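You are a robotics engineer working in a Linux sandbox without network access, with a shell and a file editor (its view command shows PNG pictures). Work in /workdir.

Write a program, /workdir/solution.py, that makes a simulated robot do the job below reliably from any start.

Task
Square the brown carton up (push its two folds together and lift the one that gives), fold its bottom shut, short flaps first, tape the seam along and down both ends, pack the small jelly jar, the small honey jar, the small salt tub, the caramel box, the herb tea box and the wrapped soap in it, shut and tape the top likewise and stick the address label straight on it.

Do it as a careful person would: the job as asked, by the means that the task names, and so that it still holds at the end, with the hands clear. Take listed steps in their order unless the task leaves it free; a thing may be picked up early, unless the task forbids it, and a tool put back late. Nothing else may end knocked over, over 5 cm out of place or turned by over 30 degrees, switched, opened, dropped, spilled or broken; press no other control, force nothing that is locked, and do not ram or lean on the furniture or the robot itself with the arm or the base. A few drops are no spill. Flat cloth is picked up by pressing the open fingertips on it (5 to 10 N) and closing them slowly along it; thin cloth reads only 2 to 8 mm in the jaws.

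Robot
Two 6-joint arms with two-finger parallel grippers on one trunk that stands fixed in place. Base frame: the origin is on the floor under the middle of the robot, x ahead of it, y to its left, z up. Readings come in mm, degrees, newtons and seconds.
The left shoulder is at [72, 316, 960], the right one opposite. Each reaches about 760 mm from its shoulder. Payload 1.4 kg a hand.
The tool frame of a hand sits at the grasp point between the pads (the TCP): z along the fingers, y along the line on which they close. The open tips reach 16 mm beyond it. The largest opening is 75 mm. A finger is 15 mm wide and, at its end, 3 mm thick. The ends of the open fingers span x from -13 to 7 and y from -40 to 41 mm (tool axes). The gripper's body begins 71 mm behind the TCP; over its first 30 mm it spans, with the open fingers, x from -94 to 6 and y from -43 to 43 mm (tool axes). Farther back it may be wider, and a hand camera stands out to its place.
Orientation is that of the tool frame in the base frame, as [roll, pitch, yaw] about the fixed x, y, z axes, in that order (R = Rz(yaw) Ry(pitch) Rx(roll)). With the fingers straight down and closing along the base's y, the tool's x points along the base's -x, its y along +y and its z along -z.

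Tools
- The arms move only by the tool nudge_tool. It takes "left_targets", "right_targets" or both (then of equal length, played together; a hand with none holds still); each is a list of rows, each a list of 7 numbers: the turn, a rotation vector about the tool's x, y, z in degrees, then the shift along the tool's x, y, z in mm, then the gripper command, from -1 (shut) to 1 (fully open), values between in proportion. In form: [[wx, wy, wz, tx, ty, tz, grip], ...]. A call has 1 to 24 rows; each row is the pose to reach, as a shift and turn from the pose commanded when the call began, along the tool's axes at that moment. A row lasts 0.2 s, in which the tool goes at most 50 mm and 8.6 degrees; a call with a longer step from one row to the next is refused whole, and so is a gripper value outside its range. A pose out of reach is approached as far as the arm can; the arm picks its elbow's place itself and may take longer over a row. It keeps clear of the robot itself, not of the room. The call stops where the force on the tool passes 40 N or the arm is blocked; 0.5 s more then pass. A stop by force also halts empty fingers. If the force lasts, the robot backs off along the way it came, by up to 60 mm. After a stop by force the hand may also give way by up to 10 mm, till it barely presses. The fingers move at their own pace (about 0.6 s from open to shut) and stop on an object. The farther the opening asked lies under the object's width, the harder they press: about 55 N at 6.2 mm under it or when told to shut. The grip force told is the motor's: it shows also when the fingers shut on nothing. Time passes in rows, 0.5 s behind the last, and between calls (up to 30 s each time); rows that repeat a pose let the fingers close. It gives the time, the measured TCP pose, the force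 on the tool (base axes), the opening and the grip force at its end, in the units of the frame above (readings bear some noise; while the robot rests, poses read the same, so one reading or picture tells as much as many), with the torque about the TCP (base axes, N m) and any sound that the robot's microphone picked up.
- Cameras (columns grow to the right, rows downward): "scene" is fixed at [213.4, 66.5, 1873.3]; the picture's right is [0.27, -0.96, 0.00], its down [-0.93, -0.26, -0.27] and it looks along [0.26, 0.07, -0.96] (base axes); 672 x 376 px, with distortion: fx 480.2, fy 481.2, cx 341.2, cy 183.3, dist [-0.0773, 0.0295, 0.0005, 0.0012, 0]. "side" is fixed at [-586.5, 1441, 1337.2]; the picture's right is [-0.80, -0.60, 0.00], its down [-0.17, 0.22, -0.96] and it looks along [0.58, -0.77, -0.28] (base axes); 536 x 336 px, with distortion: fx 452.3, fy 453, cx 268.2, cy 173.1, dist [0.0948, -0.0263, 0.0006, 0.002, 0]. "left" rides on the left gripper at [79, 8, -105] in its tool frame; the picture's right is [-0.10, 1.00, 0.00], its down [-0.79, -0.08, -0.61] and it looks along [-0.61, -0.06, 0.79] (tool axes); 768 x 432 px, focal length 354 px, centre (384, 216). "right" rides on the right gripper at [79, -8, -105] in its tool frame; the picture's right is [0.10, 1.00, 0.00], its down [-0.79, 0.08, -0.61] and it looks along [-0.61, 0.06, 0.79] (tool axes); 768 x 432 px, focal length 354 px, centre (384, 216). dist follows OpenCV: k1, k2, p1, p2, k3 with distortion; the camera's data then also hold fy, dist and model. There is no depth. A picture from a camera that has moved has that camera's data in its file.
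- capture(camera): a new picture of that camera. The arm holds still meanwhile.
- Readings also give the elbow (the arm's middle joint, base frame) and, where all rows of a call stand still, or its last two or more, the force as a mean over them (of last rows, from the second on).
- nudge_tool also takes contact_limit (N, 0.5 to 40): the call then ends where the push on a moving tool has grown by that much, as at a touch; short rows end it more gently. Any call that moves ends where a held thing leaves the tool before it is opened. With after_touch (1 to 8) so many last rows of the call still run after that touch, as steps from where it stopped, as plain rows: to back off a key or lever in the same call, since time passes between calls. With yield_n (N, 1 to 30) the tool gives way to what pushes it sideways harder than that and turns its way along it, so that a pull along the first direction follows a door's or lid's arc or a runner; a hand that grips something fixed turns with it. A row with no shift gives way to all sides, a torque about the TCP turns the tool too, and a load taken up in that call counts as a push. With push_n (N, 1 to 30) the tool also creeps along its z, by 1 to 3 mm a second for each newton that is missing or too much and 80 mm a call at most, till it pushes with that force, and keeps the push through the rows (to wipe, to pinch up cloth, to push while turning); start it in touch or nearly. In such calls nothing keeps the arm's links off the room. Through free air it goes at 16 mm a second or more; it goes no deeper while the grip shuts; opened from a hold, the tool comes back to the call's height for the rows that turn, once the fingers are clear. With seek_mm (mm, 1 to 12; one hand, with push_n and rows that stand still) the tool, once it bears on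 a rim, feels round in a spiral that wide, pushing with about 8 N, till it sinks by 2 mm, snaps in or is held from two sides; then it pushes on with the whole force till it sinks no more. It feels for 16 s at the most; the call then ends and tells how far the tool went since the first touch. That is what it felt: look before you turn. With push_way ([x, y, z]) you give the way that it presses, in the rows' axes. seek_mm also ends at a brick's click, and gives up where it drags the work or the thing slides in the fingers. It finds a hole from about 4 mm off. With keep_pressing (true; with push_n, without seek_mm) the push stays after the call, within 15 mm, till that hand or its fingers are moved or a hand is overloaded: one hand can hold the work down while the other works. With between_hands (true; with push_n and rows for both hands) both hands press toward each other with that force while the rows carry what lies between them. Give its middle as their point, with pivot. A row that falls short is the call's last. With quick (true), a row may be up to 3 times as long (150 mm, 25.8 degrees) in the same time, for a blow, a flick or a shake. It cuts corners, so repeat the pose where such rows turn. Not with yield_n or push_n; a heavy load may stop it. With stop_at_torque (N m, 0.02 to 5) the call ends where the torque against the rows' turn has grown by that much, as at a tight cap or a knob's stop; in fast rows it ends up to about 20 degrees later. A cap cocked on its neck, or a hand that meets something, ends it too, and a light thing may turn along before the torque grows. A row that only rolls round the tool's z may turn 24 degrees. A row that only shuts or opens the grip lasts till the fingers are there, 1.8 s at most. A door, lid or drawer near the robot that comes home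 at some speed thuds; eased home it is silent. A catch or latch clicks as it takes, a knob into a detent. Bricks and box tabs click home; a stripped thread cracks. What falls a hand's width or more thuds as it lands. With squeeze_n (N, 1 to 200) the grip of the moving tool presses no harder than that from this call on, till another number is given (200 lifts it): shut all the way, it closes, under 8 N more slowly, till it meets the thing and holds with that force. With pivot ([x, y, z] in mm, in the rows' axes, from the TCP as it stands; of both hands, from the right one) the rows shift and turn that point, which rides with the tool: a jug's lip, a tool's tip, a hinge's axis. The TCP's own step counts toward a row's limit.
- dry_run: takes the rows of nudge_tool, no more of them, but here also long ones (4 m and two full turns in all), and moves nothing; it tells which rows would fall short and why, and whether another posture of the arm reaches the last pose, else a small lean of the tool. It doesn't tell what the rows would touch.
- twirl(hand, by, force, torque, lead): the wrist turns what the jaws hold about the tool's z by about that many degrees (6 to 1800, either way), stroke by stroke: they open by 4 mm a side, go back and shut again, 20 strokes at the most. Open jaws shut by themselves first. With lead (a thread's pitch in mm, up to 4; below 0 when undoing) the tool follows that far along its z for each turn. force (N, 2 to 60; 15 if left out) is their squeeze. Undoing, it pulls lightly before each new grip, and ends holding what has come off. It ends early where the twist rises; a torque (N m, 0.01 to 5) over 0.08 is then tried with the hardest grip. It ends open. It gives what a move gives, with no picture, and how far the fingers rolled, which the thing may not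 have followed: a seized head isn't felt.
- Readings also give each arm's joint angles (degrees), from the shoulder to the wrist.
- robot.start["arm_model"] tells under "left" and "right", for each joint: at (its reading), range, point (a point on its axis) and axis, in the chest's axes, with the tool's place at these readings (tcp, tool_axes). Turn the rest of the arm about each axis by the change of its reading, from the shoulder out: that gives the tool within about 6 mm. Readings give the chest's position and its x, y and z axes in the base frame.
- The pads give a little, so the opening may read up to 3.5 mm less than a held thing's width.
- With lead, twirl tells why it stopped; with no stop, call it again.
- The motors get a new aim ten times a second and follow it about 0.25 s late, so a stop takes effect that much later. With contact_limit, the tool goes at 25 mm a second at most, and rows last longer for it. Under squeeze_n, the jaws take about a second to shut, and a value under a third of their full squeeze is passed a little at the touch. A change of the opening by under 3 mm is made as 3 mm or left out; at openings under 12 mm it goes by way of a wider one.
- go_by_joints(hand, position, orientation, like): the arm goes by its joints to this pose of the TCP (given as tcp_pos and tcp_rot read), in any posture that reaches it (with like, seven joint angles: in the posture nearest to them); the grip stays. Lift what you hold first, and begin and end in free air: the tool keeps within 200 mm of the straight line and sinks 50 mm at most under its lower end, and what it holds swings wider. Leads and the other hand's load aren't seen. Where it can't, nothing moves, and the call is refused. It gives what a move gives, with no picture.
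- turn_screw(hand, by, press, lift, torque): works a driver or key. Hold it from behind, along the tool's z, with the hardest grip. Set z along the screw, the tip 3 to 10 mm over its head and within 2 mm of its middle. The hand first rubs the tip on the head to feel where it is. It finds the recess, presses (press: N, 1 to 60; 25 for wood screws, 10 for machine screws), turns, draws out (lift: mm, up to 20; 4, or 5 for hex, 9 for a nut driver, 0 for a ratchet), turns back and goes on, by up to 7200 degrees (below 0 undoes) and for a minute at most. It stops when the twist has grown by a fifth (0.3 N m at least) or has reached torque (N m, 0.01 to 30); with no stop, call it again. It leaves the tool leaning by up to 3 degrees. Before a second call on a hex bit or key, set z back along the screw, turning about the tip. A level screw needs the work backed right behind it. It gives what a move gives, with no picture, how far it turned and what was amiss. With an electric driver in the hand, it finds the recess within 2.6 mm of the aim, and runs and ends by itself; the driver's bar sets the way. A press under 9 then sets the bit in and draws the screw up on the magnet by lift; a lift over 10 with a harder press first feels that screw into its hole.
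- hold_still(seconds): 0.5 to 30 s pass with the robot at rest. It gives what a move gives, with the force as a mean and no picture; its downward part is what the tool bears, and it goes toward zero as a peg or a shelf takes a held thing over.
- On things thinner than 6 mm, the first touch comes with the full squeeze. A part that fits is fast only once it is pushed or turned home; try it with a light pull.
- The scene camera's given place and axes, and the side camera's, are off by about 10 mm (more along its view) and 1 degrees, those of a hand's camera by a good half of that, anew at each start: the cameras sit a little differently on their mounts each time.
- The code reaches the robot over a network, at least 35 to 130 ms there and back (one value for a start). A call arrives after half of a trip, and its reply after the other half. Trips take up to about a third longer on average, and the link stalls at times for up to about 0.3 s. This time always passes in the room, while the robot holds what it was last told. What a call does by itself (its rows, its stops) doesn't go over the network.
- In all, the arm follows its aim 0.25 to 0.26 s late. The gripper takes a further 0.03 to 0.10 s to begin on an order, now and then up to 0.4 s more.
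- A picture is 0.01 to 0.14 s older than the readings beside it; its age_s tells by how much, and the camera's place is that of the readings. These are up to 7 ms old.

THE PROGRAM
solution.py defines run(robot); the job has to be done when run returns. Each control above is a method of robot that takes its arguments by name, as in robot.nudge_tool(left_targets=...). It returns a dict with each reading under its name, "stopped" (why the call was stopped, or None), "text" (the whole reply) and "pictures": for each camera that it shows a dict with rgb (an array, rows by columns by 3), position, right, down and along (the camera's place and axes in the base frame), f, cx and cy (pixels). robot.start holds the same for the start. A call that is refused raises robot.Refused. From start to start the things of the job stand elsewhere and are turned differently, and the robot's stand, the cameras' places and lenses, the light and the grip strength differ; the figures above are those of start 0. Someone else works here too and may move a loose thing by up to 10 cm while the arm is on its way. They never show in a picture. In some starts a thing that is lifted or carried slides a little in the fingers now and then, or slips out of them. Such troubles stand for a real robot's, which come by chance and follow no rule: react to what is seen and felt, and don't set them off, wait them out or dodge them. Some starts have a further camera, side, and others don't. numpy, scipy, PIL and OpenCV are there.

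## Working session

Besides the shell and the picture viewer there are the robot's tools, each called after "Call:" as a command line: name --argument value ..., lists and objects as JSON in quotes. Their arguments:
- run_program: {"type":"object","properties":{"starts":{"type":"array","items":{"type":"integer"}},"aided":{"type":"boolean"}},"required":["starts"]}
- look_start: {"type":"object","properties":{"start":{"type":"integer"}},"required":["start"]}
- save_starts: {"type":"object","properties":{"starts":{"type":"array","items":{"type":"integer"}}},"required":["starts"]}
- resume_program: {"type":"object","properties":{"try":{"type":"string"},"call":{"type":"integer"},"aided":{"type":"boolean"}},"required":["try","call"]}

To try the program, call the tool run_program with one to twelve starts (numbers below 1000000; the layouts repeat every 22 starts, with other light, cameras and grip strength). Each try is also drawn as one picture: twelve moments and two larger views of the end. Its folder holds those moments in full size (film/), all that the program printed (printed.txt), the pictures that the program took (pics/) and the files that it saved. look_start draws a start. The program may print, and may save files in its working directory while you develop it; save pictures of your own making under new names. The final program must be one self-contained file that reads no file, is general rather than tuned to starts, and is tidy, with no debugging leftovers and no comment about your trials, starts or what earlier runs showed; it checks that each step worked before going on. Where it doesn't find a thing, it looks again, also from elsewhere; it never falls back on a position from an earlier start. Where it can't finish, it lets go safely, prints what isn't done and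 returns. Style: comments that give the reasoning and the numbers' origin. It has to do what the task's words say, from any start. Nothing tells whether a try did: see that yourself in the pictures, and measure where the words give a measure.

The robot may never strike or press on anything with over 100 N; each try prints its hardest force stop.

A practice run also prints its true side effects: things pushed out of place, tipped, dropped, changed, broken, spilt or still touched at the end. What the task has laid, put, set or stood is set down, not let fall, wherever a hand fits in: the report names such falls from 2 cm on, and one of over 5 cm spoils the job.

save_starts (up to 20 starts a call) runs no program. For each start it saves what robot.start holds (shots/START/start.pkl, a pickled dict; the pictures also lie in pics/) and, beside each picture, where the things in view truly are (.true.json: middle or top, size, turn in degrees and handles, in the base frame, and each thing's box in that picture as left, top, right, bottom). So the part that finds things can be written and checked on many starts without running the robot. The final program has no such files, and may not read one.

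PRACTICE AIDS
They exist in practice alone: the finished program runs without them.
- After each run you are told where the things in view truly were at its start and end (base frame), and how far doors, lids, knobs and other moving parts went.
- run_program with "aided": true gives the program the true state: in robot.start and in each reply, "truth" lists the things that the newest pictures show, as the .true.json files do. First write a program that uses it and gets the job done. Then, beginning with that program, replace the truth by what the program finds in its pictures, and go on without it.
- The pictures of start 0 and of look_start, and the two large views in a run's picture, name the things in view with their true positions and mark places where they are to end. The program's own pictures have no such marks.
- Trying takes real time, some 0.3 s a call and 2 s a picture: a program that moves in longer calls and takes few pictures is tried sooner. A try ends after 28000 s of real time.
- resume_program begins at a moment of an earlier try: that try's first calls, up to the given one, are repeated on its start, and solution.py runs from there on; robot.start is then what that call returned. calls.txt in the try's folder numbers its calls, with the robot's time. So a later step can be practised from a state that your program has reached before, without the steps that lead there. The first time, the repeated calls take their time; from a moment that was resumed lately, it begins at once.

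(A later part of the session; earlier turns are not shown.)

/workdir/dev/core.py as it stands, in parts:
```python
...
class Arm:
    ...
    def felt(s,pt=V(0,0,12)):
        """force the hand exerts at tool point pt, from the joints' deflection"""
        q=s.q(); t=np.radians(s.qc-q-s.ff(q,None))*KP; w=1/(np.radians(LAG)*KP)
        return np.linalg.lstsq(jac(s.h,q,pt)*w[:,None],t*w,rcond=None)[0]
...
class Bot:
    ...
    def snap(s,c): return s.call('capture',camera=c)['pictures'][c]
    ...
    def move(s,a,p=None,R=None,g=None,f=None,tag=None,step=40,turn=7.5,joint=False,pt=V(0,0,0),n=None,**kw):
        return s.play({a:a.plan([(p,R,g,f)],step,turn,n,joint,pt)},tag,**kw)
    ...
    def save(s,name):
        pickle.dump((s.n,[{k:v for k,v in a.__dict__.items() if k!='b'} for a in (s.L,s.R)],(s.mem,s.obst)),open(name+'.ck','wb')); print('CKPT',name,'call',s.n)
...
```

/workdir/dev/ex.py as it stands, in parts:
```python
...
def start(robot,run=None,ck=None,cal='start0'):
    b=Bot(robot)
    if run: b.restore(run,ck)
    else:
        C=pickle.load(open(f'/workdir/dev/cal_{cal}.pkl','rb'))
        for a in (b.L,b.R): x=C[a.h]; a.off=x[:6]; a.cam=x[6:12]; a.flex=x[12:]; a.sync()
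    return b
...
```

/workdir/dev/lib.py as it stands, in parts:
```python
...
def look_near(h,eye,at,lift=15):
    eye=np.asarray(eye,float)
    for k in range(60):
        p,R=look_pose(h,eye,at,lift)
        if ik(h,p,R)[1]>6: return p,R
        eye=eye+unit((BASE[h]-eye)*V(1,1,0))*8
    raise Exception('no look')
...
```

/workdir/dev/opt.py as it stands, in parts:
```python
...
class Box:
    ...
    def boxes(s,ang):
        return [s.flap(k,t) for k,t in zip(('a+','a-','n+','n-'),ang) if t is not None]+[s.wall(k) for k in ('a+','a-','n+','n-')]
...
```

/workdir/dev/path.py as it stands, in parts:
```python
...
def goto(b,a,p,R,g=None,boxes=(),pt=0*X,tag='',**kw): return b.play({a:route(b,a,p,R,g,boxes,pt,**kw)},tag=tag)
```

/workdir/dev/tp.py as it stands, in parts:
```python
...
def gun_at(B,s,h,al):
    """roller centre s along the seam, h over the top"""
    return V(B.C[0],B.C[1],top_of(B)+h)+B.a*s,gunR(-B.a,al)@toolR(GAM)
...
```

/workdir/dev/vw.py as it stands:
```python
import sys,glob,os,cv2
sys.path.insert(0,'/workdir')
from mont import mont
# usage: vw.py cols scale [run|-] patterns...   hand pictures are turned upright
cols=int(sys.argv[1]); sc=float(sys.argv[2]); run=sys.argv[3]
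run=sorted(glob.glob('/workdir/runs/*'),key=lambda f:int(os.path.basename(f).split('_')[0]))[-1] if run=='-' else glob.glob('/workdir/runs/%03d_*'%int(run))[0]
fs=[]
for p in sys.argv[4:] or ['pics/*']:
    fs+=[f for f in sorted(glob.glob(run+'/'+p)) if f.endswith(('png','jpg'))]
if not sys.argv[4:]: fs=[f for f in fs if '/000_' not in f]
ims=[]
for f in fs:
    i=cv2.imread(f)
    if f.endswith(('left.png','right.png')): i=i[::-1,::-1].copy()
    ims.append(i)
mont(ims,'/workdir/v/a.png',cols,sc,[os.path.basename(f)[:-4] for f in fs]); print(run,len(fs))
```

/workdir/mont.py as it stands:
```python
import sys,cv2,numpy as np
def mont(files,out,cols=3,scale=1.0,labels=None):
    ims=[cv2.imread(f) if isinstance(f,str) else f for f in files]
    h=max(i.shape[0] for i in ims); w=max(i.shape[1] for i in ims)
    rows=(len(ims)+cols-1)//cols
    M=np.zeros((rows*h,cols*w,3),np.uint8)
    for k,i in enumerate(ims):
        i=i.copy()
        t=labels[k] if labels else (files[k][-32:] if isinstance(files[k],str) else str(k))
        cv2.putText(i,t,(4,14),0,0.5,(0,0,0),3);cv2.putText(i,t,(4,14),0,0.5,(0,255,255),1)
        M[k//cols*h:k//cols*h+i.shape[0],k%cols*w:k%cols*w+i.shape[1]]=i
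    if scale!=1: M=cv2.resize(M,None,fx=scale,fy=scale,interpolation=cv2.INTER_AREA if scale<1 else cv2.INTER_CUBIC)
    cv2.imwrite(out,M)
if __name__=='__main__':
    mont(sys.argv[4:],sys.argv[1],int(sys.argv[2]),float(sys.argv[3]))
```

Call:
resume_program --try "runs/049_start17" --call 142 --aided true

```text
start 17: the program ran to its end; ended at 233 s after 33 calls; force stops 0; side effects: parcel gun is still touched; picture: runs/051_start17/film.png
truly, at the start (base frame, mm): brown carton middle [485.0, 75.0, 722.0], turned -90.0 degrees; small jelly jar middle [433.0, 266.0, 751.0], turned -35.0 degrees; brown carton inside top [440.0, 75.0, 798.0], turned -90.0 degrees; small honey jar middle [507.0, 452.0, 751.0], turned -70.0 degrees; small salt tub middle [341.0, 399.0, 750.0], turned 109.0 degrees; caramel box middle [333.0, -496.0, 750.0], turned 93.0 degrees; herb tea box middle [327.0, -334.0, 752.0], turned -88.0 degrees; wrapped soap middle [347.0, -421.0, 737.0], turned 63.0 degrees; address label middle [555.0, 335.0, 795.0], turned -90.0 degrees; brown carton back bottom flap middle [396.0, -75.0, 731.0], turned to 0.0 degrees (shut 90.0, open 0.0); brown carton left bottom flap middle [400.0, 110.0, 728.0], turned to 0.0 degrees (shut 90.0, open 0.0); brown carton front bottom flap middle [396.0, 75.0, 722.0], turned to 0.0 degrees (shut 90.0, open 0.0); brown carton back wall middle [485.0, -75.0, 731.0], turned to 178.0 degrees (shut 90.0, open 0.0); brown carton left wall middle [485.0, 110.0, 728.0], turned to 2.0 degrees (shut 90.0, open 0.0); label feeder middle [581.0, 335.0, 757.0], turned -90.0 degrees; brown carton back top flap middle [574.0, -75.0, 731.0], turned to 0.0 degrees (shut 90.0, open 0.0)
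truly, at the end (base frame, mm): brown carton middle [367.0, 68.0, 874.0], turned -147.0 degrees; small jelly jar middle [335.0, 551.0, 751.0], turned -34.0 degrees; brown carton inside top [397.0, -4.0, 916.0], turned -147.0 degrees; small honey jar middle [507.0, 452.0, 751.0], turned -70.0 degrees; small salt tub middle [341.0, 399.0, 750.0], turned 109.0 degrees; caramel box middle [333.0, -496.0, 750.0], turned 93.0 degrees; herb tea box middle [327.0, -334.0, 752.0], turned -88.0 degrees; wrapped soap middle [347.0, -421.0, 737.0], turned 63.0 degrees; address label middle [555.0, 335.0, 795.0], turned -90.0 degrees; red tape gun middle [291.0, -54.0, 1007.0], turned 99.0 degrees; brown carton front bottom flap middle [374.0, 27.0, 921.0], turned to 90.3 degrees (shut 90.0, open 0.0); brown carton right bottom flap middle [338.0, -41.0, 895.0], turned to 90.0 degrees (shut 90.0, open 0.0); brown carton back bottom flap middle [418.0, -37.0, 922.0], turned to 90.3 degrees (shut 90.0, open 0.0); brown carton left bottom flap middle [457.0, 33.0, 942.0], turned to 90.0 degrees (shut 90.0, open 0.0); brown carton right wall middle [321.0, -53.0, 838.0], turned to 90.9 degrees (shut 90.0, open 0.0); brown carton back wall middle [452.0, -60.0, 874.0], turned to 89.1 degrees (shut 90.0, open 0.0)
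truly, parts that move: brown carton back bottom flap turns from 90 (shut) to 0 (open) degrees: 0 at the start, 0 to 90.3 on the way, 90.3 at the end; brown carton left bottom flap turns from 90 (shut) to 0 (open) degrees: 0 at the start, 0 to 90.3 on the way, 90 at the end; brown carton front bottom flap turns from 90 (shut) to 0 (open) degrees: 0 at the start, 0 to 90.4 on the way, 90.3 at the end; brown carton back wall turns from 90 (shut) to 0 (open) degrees: 178 at the start, 89.1 to 178 on the way, 89.1 at the end; brown carton left wall turns from 90 (shut) to 0 (open) degrees: 2 at the start, 2 to 90.9 on the way, 90.9 at the end; brown carton back top flap turns from 90 (shut) to 0 (open) degrees: 0 at the start, 0 to 0 on the way, 0 at the end; brown carton right bottom flap turns from 90 (shut) to 0 (open) degrees: 90 at the start, 90 to 90.1 on the way, 90 at the end; brown carton right wall turns from 90 (shut) to 0 (open) degrees: 90.9 at the start, 90.9 to 90.9 on the way, 90.9 at the end
 891, -147.0, None]; red tape gun [420, -10, 1054, 35.0, 91];
#147 r p[ 352 -50 1081] err[1 2 8] 3deg felt[-0.4 -1.3 -0.6] gap 21.8
      c inside [425, 6, 891, -147.0, None]; red tape gun [397, -25, 1053, 35.0, 91];
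#149 r p[ 328 -66 1081] err[1 1 7] 3deg felt[-0.7 -1.4 -2.1] gap 21.8
      c inside [425, 6, 891, -147.0, None]; red tape gun [372, -41, 1052, 35.0, 91];
  TEXT ['heard: snap']
#151 r p[ 302 -83 1080] err[1 1 6] 3deg felt[-0.6 -1.5 -3.5] gap 21.8
      c inside [425, 6, 891, -147.0, None]; red tape gun [348, -57, 1052, 35.0, 91];
#153 r p[ 278 -99 1079] err[2 1 5] 3deg felt[-0.6 -1.4 -5.7] gap 21.8
      c inside [425, 6, 891, -147.0, None]; red tape gun [323, -74, 1052, 35.0, 91];
#155 r p[ 252 -116 1073] err[2 1 2] 3deg felt[-1 -1.7 -6.9] gap 21.8
      c inside [425, 6, 891, -147.0, None]; red tape gun [300, -90, 1048, 34.0, 91];
  best l tilt 10 az 0 cam -120 clear 20  marg 16
  route l via 0,1 rows 19 clear 42
  TEXT ['heard: rip']
#159 l p[455 53 909] err[-8 5 -4] 2deg felt[ 0.4 -0.4 -26.8] gap 0.0
CKPT back call 159
  TEXT ['heard: rip']
#160 r p[ 240 -126 1064] err[ 4 1 -2] 3deg felt[-0.1 -1.5 -3.5] gap 21.8
#161 r p[ 230 -134 1052] err[8 1 2] 6deg felt[ 0.8 -0.3 -1.3] gap 21.8
      c [383, 70, 846] yaw -147.0 tilt 90; cin [425, 6, 891] yaw -147.0 tilt None; bb=90 fb=90 lb=90 lt=-0 bw=89 lw=91
#163 r p[ 234 -135 1030] err[16 3 9] 12deg felt[ 0.5 -0.4 -0.9] gap 21.8
      c [383, 70, 846] yaw -147.0 tilt 90; cin [425, 6, 891] yaw -147.0 tilt None; bb=90 fb=90 lb=90 rb=90 lt=-0 bw=89 lw=91
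#165 r p[ 240 -134 1011] err[22 4 20] 18deg felt[ 1.7 2.1 -5.5] gap 21.8
      c [383, 70, 846] yaw -147.0 tilt 90; cin [425, 6, 891] yaw -147.0 tilt None; bb=90 fb=90 lb=90 rb=90 bw=89 lw=91
CKPT wall call 167
#168 r p[ 262 -118 1035] err[21 5 25] 20deg felt[ 0.5 2.6 -7 ] gap 21.8
      c [383, 70, 846] yaw -147.0 tilt 90; cin [425, 6, 891] yaw -147.0 tilt None; bb=90 fb=90 lb=90 rb=90 bw=89 lw=91
#170 r p[ 275 -104 1068] err[ 9 3 44] 18deg felt[ 3.6  8.8 -14.4] gap 21.8
      c [378, 77, 846] yaw -147.0 tilt 90; cin [420, 13, 891] yaw -147.0 tilt None; bb=90 fb=90 lb=90 rb=90 bw=89 lw=91
  TEXT ['heard: snap']
#172 r p[ 294 -87 1092] err[ 0 2 59] 16deg felt[ 3.2  9.4 -17.7] gap 21.8
      c [377, 99, 842] yaw -148.0 tilt 89; cin [418, 35, 888] yaw -148.0 tilt None; bb=90 fb=90 lb=90 rb=90 bw=89 lw=91
  route l via 1,4 rows 17 clear 31
  TEXT ['heard: rip, snap']
      c inside [402, -1, 914, -147.0, None]; red tape gun [293, -53, 1009, 98.0, 122];
```

```bash
cd /workdir; cat runs/051_start17/printed.txt | cut -c1-200 | head -30; python3 dev/vw.py 3 0.8 - 'pics/*left.png' 'pics/*side.png'
```

```text
  TEXT ['heard: rip']
#143 r p[ 405 -16 1086] err[-1 0 -1] 1deg felt[-0 -1  0.8] gap 21.8
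      c inside [425, 6, 891, -147.0, None]; red tape gun [447, 7, 1054, 35.0, 91];
#145 r p[ 377 -34 1085] err[0 1 5] 2deg felt[ 0.3 -0.8 0.2] gap 21.8
      c inside [425, 6, 891, -147.0, None]; red tape gun [420, -10, 1054, 35.0, 91];
#147 r p[ 352 -50 1081] err[1 2 8] 3deg felt[-0.4 -1.3 -0.6] gap 21.8
      c inside [425, 6, 891, -147.0, None]; red tape gun [397, -25, 1053, 35.0, 91];
#149 r p[ 328 -66 1081] err[1 1 7] 3deg felt[-0.7 -1.4 -2.1] gap 21.8
      c inside [425, 6, 891, -147.0, None]; red tape gun [372, -41, 1052, 35.0, 91];
  TEXT ['heard: snap']
#151 r p[ 302 -83 1080] err[1 1 6] 3deg felt[-0.6 -1.5 -3.5] gap 21.8
      c inside [425, 6, 891, -147.0, None]; red tape gun [348, -57, 1052, 35.0, 91];
#153 r p[ 278 -99 1079] err[2 1 5] 3deg felt[-0.6 -1.4 -5.7] gap 21.8
      c inside [425, 6, 891, -147.0, None]; red tape gun [323, -74, 1052, 35.0, 91];
#155 r p[ 252 -116 1073] err[2 1 2] 3deg felt[-1 -1.7 -6.9] gap 21.8
      c inside [425, 6, 891, -147.0, None]; red tape gun [300, -90, 1048, 34.0, 91];
  best l tilt 10 az 0 cam -120 clear 20  marg 16
  route l via 0,1 rows 19 clear 42
  TEXT ['heard: rip']
#159 l p[455 53 909] err[-8 5 -4] 2deg felt[ 0.4 -0.4 -26.8] gap 0.0
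CKPT back call 159
  TEXT ['heard: rip']
#160 r p[ 240 -126 1064] err[ 4 1 -2] 3deg felt[-0.1 -1.5 -3.5] gap 21.8
#161 r p[ 230 -134 1052] err[8 1 2] 6deg felt[ 0.8 -0.3 -1.3] gap 21.8
      c [383, 70, 846] yaw -147.0 tilt 90; cin [425, 6, 891] yaw -147.0 tilt None; bb=90 fb=90 lb=90 lt=-0 bw=89 lw=91
#163 r p[ 234 -135 1030] err[16 3 9] 12deg felt[ 0.5 -0.4 -0.9] gap 21.8
      c [383, 70, 846] yaw -147.0 tilt 90; cin [425, 6, 891] yaw -147.0 tilt None; bb=90 fb=90 lb=90 rb=90 lt=-0 bw=89 lw=91
#165 r p[ 240 -134 1011] err[22 4 20] 18deg felt[ 1.7 2.1 -5.5] gap 21.8
      c [383, 70, 846] yaw -147.0 tilt 90; cin [425, 6, 891] yaw -147.0 tilt None; bb=90 fb=90 lb=90 rb=90 bw=89 lw=91
CKPT wall call 167
/workdir/runs/051_start17 10
```

View /workdir/v/a.png

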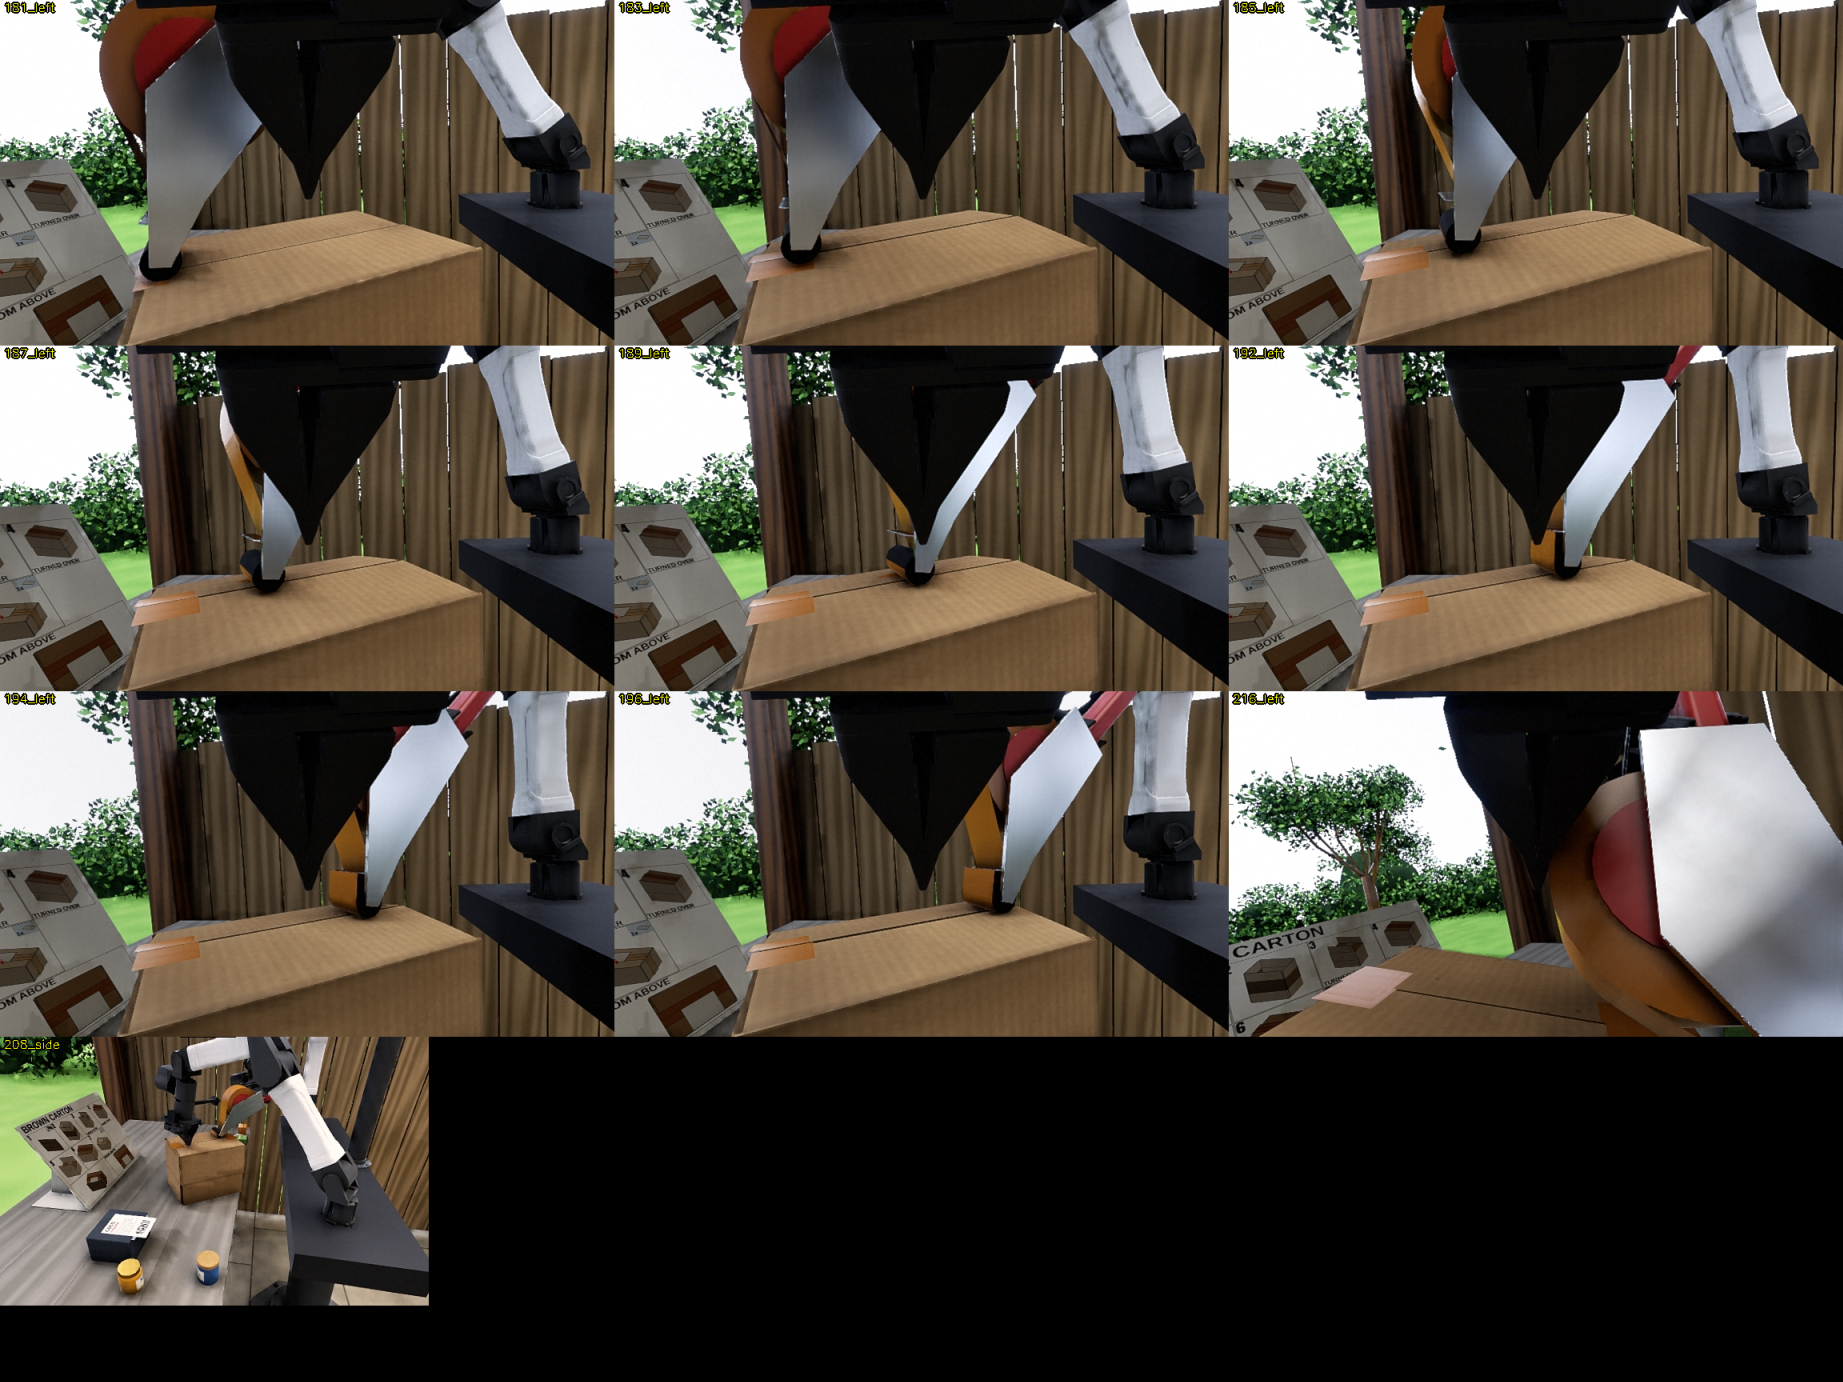

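```bash
cd /workdir
cat > solution.py <<'E'
import sys; sys.path.insert(0,'/workdir/dev')
from tp import *
def run(robot):
    b=start(robot,'051_start17','back'); L,R=b.L,b.R
    B=Box(V(425,6,846),33); o=-B.n*12
    def go(s,h,al,f,step=12,tag=None):
        p,T=gun_at(B,s,h,al); b.move(R,p+o,T,f=f,pt=RPT,step=step,tag=tag); print('      roller',((R.p+R.R@RPT-B.C)@np.c_[B.a,B.n,Z]-Z*52).round())
    def see(): b.snap('left'); tr(b,'gun','inside')
    go(-130,14,42,-Z*3); go(-165,10,40,0*X); go(-165,-20,38,0*X)
    go(-150,-20,38,0*X); go(-140,-20,38,B.a*1);go(-135,-20,38,B.a*2); go(-135,-20,38,B.a*4); st(b)
    go(-135,-40,38,B.a*4,6); go(-135,-60,38,B.a*4,6); st(b); b.save('wall')
    for al in(46,54,62): go(-135,-60,al,B.a*4)
    st(b); go(-160,-60,55,0*X)
    p,T=gun_at(B,-160,-50,50); b.move(R,p-B.n*60,T,pt=RPT); b.move(R,p-B.n*130+B.a*50+Z*30,T,pt=RPT)
    goto(b,L,*look_near('left',V(215,50,960),V(333,-55,860),18),-1,B.boxes((90,90,90,90))); see()
E
```

```text
(no output)
```

Call:
resume_program --try "runs/051_start17" --call 159 --aided true

```text
start 17: the program crashed; ended at 235 s after 17 calls; force stops 0; side effects: parcel front bottom is still touched; parcel gun is still touched; picture: runs/052_start17/film.png
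truly, at the start (base frame, mm): brown carton middle [485.0, 75.0, 722.0], turned -90.0 degrees; small jelly jar middle [433.0, 266.0, 751.0], turned -35.0 degrees; brown carton inside top [440.0, 75.0, 798.0], turned -90.0 degrees; small honey jar middle [507.0, 452.0, 751.0], turned -70.0 degrees; small salt tub middle [341.0, 399.0, 750.0], turned 109.0 degrees; caramel box middle [333.0, -496.0, 750.0], turned 93.0 degrees; herb tea box middle [327.0, -334.0, 752.0], turned -88.0 degrees; wrapped soap middle [347.0, -421.0, 737.0], turned 63.0 degrees; address label middle [555.0, 335.0, 795.0], turned -90.0 degrees; brown carton back bottom flap middle [396.0, -75.0, 731.0], turned to 0.0 degrees (shut 90.0, open 0.0); brown carton left bottom flap middle [400.0, 110.0, 728.0], turned to 0.0 degrees (shut 90.0, open 0.0); brown carton front bottom flap middle [396.0, 75.0, 722.0], turned to 0.0 degrees (shut 90.0, open 0.0); brown carton back wall middle [485.0, -75.0, 731.0], turned to 178.0 degrees (shut 90.0, open 0.0); brown carton left wall middle [485.0, 110.0, 728.0], turned to 2.0 degrees (shut 90.0, open 0.0); label feeder middle [581.0, 335.0, 757.0], turned -90.0 degrees; brown carton back top flap middle [574.0, -75.0, 731.0], turned to 0.0 degrees (shut 90.0, open 0.0)
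truly, at the end (base frame, mm): brown carton middle [383.0, 70.0, 846.0], turned -147.0 degrees; small jelly jar middle [335.0, 551.0, 751.0], turned -34.0 degrees; brown carton inside top [425.0, 6.0, 891.0], turned -147.0 degrees; small honey jar middle [507.0, 452.0, 751.0], turned -70.0 degrees; small salt tub middle [341.0, 399.0, 750.0], turned 109.0 degrees; caramel box middle [333.0, -496.0, 750.0], turned 93.0 degrees; herb tea box middle [327.0, -334.0, 752.0], turned -88.0 degrees; address label middle [555.0, 335.0, 795.0], turned -90.0 degrees; brown carton left bottom flap middle [488.0, 46.0, 893.0], turned to 90.0 degrees (shut 90.0, open 0.0); brown carton front bottom flap middle [404.0, 38.0, 897.0], turned to 90.3 degrees (shut 90.0, open 0.0); brown carton back bottom flap middle [448.0, -25.0, 897.0], turned to 90.1 degrees (shut 90.0, open 0.0); brown carton left wall middle [520.0, 67.0, 846.0], turned to 90.9 degrees (shut 90.0, open 0.0); red tape gun middle [295.0, -157.0, 966.0], turned 29.0 degrees; brown carton right bottom flap middle [364.0, -33.0, 893.0], turned to 90.0 degrees (shut 90.0, open 0.0); brown carton left top flap middle [520.0, 67.0, 762.0], turned to -0.0 degrees (shut 90.0, open 0.0); brown carton front top flap middle [383.0, 70.0, 758.0], turned to 0.1 degrees (shut 90.0, open 0.0)
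truly, parts that move: brown carton back bottom flap turns from 90 (shut) to 0 (open) degrees: 0 at the start, 0 to 90.3 on the way, 90.1 at the end; brown carton left bottom flap turns from 90 (shut) to 0 (open) degrees: 0 at the start, 0 to 90 on the way, 90 at the end; brown carton front bottom flap turns from 90 (shut) to 0 (open) degrees: 0 at the start, 0 to 90.3 on the way, 90.3 at the end; brown carton back wall turns from 90 (shut) to 0 (open) degrees: 178 at the start, 89.1 to 178 on the way, 89.1 at the end; brown carton left wall turns from 90 (shut) to 0 (open) degrees: 2 at the start, 2 to 90.9 on the way, 90.9 at the end; brown carton back top flap turns from 90 (shut) to 0 (open) degrees: 0 at the start, 0 to 0 on the way, 0 at the end; brown carton right bottom flap turns from 90 (shut) to 0 (open) degrees: 90 at the start, 89.4 to 90 on the way, 90 at the end; brown carton right wall turns from 90 (shut) to 0 (open) degrees: 90.9 at the start, 90.9 to 90.9 on the way, 90.9 at the end
 -24.]
#163 r p[ 188 -147 1021] err[-3 -1 -1] 2deg felt[ 1  2.7 -1.5] gap 21.8
      roller [-157.  -10.  -24.]
#164 r p[ 199 -142 1021] err[ 0 -1 -1] 0deg felt[ 1.2 4.1 -2.4] gap 21.8
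      roller [-140.  -14.  -19.]
#165 r p[ 204 -138 1022] err[ 1 -0 0] 0deg felt[ 2.2 3.8 -2.2] gap 21.8
      roller [-133.  -12.  -18.]
#166 r p[ 207 -138 1021] err[ 3 0 -1] 0deg felt[ 3  2.9 -0.2] gap 21.8
      roller [-131.  -14.  -20.]
      c [383, 70, 846] yaw -147.0 tilt 90; cin [425, 6, 891] yaw -147.0 tilt None; bb=90 fb=90 lb=90 rb=90 bw=89 lw=91
#168 r p[ 204 -137 1002] err[1 1 1] 1deg felt[ 3.5 3.9 -1.5] gap 21.8
      roller [-131.  -12.  -37.]
#169 r p[ 205 -137 983] err[2 1 1] 1deg felt[ 3.6 4.1 -1.6] gap 21.8
      roller [-131.  -12.  -57.]
      c [383, 70, 846] yaw -147.0 tilt 90; cin [425, 6, 891] yaw -147.0 tilt None; bb=90 fb=90 lb=90 rb=90 bw=89 lw=91
CKPT wall call 170
#171 r p[ 223 -125 1000] err[2 1 2] 1deg felt[ 2.8 2.3 -1.3] gap 21.8
      roller [-130.  -10.  -56.]
  TEXT ['heard: snap']
#172 r p[ 239 -113 1017] err[-1 1 5] 2deg felt[ 3  2.8 -2.4] gap 21.8
      roller [-131.   -7.  -52.]
#173 r p[ 258 -100 1035] err[-4 1 14] 3deg felt[ 3.5 4.4 -6 ] gap 21.8
      roller [-136.   -2.  -46.]
      c [383, 70, 846] yaw -147.0 tilt 90; cin [425, 6, 891] yaw -147.0 tilt None; bb=90 fb=90 lb=90 rb=90 bw=89 lw=91
#175 r p[ 219 -125 1017] err[-3 1 4] 1deg felt[ 0.7 -1.6 1.2] gap 21.8
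      roller [-164.   -7.  -57.]
  LIMIT right -1 [ -7.8  11.8 118.2  93.   28.8   2.9]
#176 r p[ 249 -177 996] err[ 13 -3 -19] 7deg felt[ 0.4 -0.7 0 ] gap 21.8
  LIMIT right -17 [-11.6  27.5  90.4 109.6  31.3  -2.7]
Traceback (most recent call last):
  File "solution.py", line 14, in run
    p,T=gun_at(B,-160,-50,50); b.move(R,p-B.n*60,T,pt=RPT); b.move(R,p-B.n*130+B.a*50+Z*30,T,pt=RPT)
                                                            ~~~~~~^^^^^^^^^^^^^^^^^^^^^^^^^^^^^^^^^^
  File "/workdir/dev/core.py", line 135, in move
    return s.play({a:a.plan([(p,R,g,f)],step,turn,n,joint,pt)},tag,**kw)
                     ~~~~~~^^^^^^^^^^^^^^^^^^^^^^^^^^^^^^^^^^
  File "/workdir/dev/core.py", line 69, in plan
    if m<0 and i==k: print('  LIMIT',s.h,round(m),q); assert m>-8
                                                             ^^^^
AssertionError
```

```bash
cd /workdir; cat runs/052_start17/printed.txt | cut -c1-200 | head -12; python3 dev/vw.py 2 1 - 'pics/*left.png' 'film/10*' 
```

```text
  TEXT ['heard: rip']
#160 r p[ 212 -130 1059] err[-4 -1 -5] 4deg felt[ 0.5 -1.9 0.1] gap 21.8
      roller [-144.   -9.    2.]
  LIMIT right -3 [ -3.9  -5.9 126.6  95.6  21.5   2. ]
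#161 r p[ 198 -153 1038] err[ 15 -1 -18] 9deg felt[ 0.2 -1.8 1.1] gap 21.8
      roller [-135.  -35.   11.]
#162 r p[ 179 -155 1014] err[ 1 -1 -8] 2deg felt[ 0.7 -0.7 0.4] gap 21.8
      roller [-161.  -16.  -24.]
#163 r p[ 188 -147 1021] err[-3 -1 -1] 2deg felt[ 1  2.7 -1.5] gap 21.8
      roller [-157.  -10.  -24.]
#164 r p[ 199 -142 1021] err[ 0 -1 -1] 0deg felt[ 1.2 4.1 -2.4] gap 21.8
      roller [-140.  -14.  -19.]
/workdir/runs/052_start17 1
```

View /workdir/v/a.png

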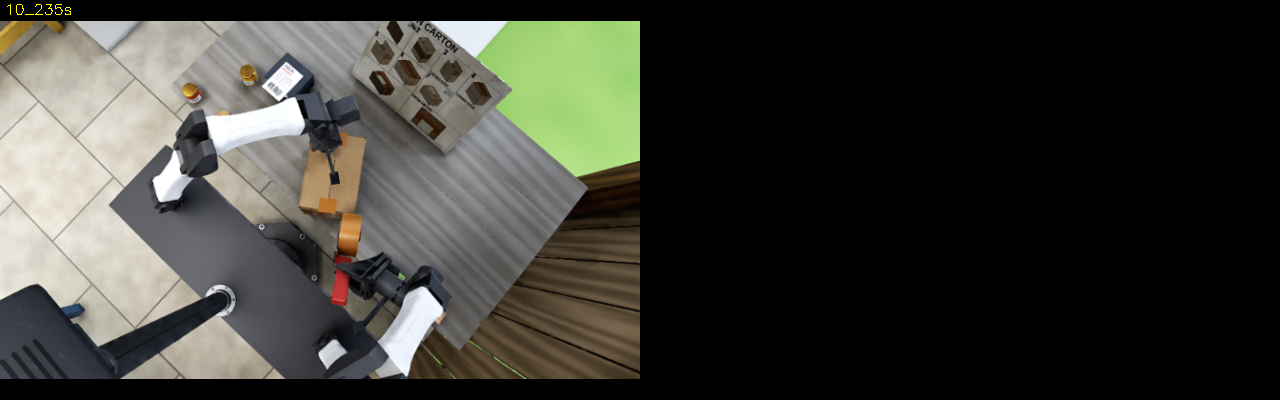

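```bash
cd /workdir
cat > solution.py <<'E'
import sys; sys.path.insert(0,'/workdir/dev')
from tp import *
def run(robot):
    b=start(robot,'051_start17','back'); L,R=b.L,b.R
    B=Box(V(425,6,846),33); o=-B.n*12
    def go(s,h,al,f,step=12,tag=None):
        p,T=gun_at(B,s,h,al); b.move(R,p+o,T,f=f,pt=RPT,step=step,tag=''); print('   ',s,h,al,'roller',((R.p+R.R@RPT-B.C)@np.c_[B.a,B.n,Z]-Z*52).round(),R.felt(RPT)@np.c_[B.a,B.n,Z])
    def see(): b.snap('right'); tr(b,'gun','inside')
    see(); go(-130,14,42,-Z*3); see(); go(-150,-5,40,0*X); go(-150,-20,34,0*X); see()
    go(-135,-20,34,B.a*4); see(); go(-130,-20,34,B.a*7); go(-130,-20,34,B.a*9); see()
    go(-130,-40,34,B.a*9,6); go(-130,-60,34,B.a*9,6); see(); b.save('wall')
    go(-130,-20,28,B.a*9,6); see()
    go(-130,-60,34,B.a*9,6); go(-130,-60,54,B.a*4); go(-160,-50,45,0*X); see()
E
```

```text
(no output)
```

Call:
resume_program --try "runs/051_start17" --call 159 --aided true

```text
start 17: the program ran to its end; ended at 235 s after 20 calls; force stops 0; side effects: parcel front bottom is still touched; parcel gun is still touched; picture: runs/053_start17/film.png
truly, at the start (base frame, mm): brown carton middle [485.0, 75.0, 722.0], turned -90.0 degrees; small jelly jar middle [433.0, 266.0, 751.0], turned -35.0 degrees; brown carton inside top [440.0, 75.0, 798.0], turned -90.0 degrees; small honey jar middle [507.0, 452.0, 751.0], turned -70.0 degrees; small salt tub middle [341.0, 399.0, 750.0], turned 109.0 degrees; caramel box middle [333.0, -496.0, 750.0], turned 93.0 degrees; herb tea box middle [327.0, -334.0, 752.0], turned -88.0 degrees; wrapped soap middle [347.0, -421.0, 737.0], turned 63.0 degrees; address label middle [555.0, 335.0, 795.0], turned -90.0 degrees; brown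 carton back bottom flap middle [396.0, -75.0, 731.0], turned to 0.0 degrees (shut 90.0, open 0.0); brown carton left bottom flap middle [400.0, 110.0, 728.0], turned to 0.0 degrees (shut 90.0, open 0.0); brown carton front bottom flap middle [396.0, 75.0, 722.0], turned to 0.0 degrees (shut 90.0, open 0.0); brown carton back wall middle [485.0, -75.0, 731.0], turned to 178.0 degrees (shut 90.0, open 0.0); brown carton left wall middle [485.0, 110.0, 728.0], turned to 2.0 degrees (shut 90.0, open 0.0); label feeder middle [581.0, 335.0, 757.0], turned -90.0 degrees; brown carton back top flap middle [574.0, -75.0, 731.0], turned to 0.0 degrees (shut 90.0, open 0.0)
truly, at the end (base frame, mm): brown carton middle [383.0, 70.0, 846.0], turned -147.0 degrees; small jelly jar middle [335.0, 551.0, 751.0], turned -34.0 degrees; brown carton inside top [425.0, 6.0, 891.0], turned -147.0 degrees; small honey jar middle [507.0, 452.0, 751.0], turned -70.0 degrees; small salt tub middle [341.0, 399.0, 750.0], turned 109.0 degrees; caramel box middle [333.0, -496.0, 750.0], turned 93.0 degrees; herb tea box middle [327.0, -334.0, 752.0], turned -88.0 degrees; wrapped soap middle [347.0, -421.0, 737.0], turned 63.0 degrees; address label middle [555.0, 335.0, 795.0], turned -90.0 degrees; brown carton left bottom flap middle [489.0, 46.0, 893.0], turned to 90.0 degrees (shut 90.0, open 0.0); brown carton front bottom flap middle [404.0, 38.0, 897.0], turned to 90.3 degrees (shut 90.0, open 0.0); brown carton back bottom flap middle [449.0, -25.0, 897.0], turned to 90.1 degrees (shut 90.0, open 0.0); brown carton left wall middle [520.0, 67.0, 846.0], turned to 90.9 degrees (shut 90.0, open 0.0); red tape gun middle [242.0, -116.0, 977.0], turned 35.0 degrees; brown carton back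 wall middle [470.0, -57.0, 846.0], turned to 89.1 degrees (shut 90.0, open 0.0); brown carton right bottom flap middle [364.0, -34.0, 893.0], turned to 90.0 degrees (shut 90.0, open 0.0)
truly, parts that move: brown carton back bottom flap turns from 90 (shut) to 0 (open) degrees: 0 at the start, 0 to 90.1 on the way, 90.1 at the end; brown carton left bottom flap turns from 90 (shut) to 0 (open) degrees: 0 at the start, 0 to 90 on the way, 90 at the end; brown carton front bottom flap turns from 90 (shut) to 0 (open) degrees: 0 at the start, 0 to 90.3 on the way, 90.3 at the end; brown carton back wall turns from 90 (shut) to 0 (open) degrees: 178 at the start, 89.1 to 178 on the way, 89.1 at the end; brown carton left wall turns from 90 (shut) to 0 (open) degrees: 2 at the start, 2 to 90.9 on the way, 90.9 at the end; brown carton back top flap turns from 90 (shut) to 0 (open) degrees: 0 at the start, 0 to 0 on the way, 0 at the end; brown carton right bottom flap turns from 90 (shut) to 0 (open) degrees: 90 at the start, 90 to 90 on the way, 90 at the end; brown carton left top flap turns from 90 (shut) to 0 (open) degrees: -0 at the start, -0 to -0 on the way, -0 at the end
      c inside [425, 6, 891, -147.0, None]; red tape gun [296, -93, 1043, 34.0, 90];
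  TEXT ['heard: rip']
    -130 14 42 roller [-146.  -10.    1.] [ 0.1 -1.1 -0.6]
      c inside [425, 6, 891, -147.0, None]; red tape gun [257, -107, 1029, 34.0, 91];
    -150 -5 40 roller [-151.  -15.   -5.] [ 1.1  0.2 -0.3]
    -150 -20 34 roller [-157.   -9.  -25.] [ 0.3 -1.1  1. ]
      c inside [425, 6, 891, -147.0, None]; red tape gun [227, -125, 991, 35.0, 91];
  TEXT ['heard: rip']
    -135 -20 34 roller [-132.  -12.  -15.] [ 7.7  2.8 -4.4]
      c inside [425, 6, 891, -147.0, None]; red tape gun [245, -118, 995, 34.0, 90];
    -130 -20 34 roller [-128.  -13.  -19.] [10.3  2.8 -3.5]
    -130 -20 34 roller [-126.  -14.  -18.] [11.8  2.8 -3. ]
      c inside [425, 6, 891, -147.0, None]; red tape gun [249, -115, 993, 35.0, 91];
  TEXT ['heard: rip']
    -130 -40 34 roller [-127.  -12.  -36.] [12.2  2.4 -3.6]
    -130 -60 34 roller [-127.  -12.  -57.] [10.3  1.5 -1.5]
      c inside [425, 6, 891, -147.0, None]; red tape gun [248, -114, 953, 35.0, 90];
CKPT wall call 173
  TEXT ['heard: rip']
    -130 -20 28 roller [-126.  -14.  -22.] [ 3.  -3.3  5.2]
      c inside [425, 6, 891, -147.0, None]; red tape gun [239, -119, 980, 35.0, 90];
  TEXT ['heard: rip']
    -130 -60 34 roller [-125.  -11.  -56.] [ 9.5  0.8 -2. ]
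  TEXT ['heard: snap']
    -130 -60 54 roller [-128.   -5.  -50.] [ 5.   1.1 -4. ]
    -160 -50 45 roller [-162.   -9.  -49.] [-1.5 -2.6  2.6]
      c inside [425, 6, 891, -147.0, None]; red tape gun [242, -116, 977, 35.0, 91];
```

```bash
cd /workdir; python3 dev/vw.py 3 0.8 - 'pics/*right.png' 
```

```text
/workdir/runs/053_start17 8
```

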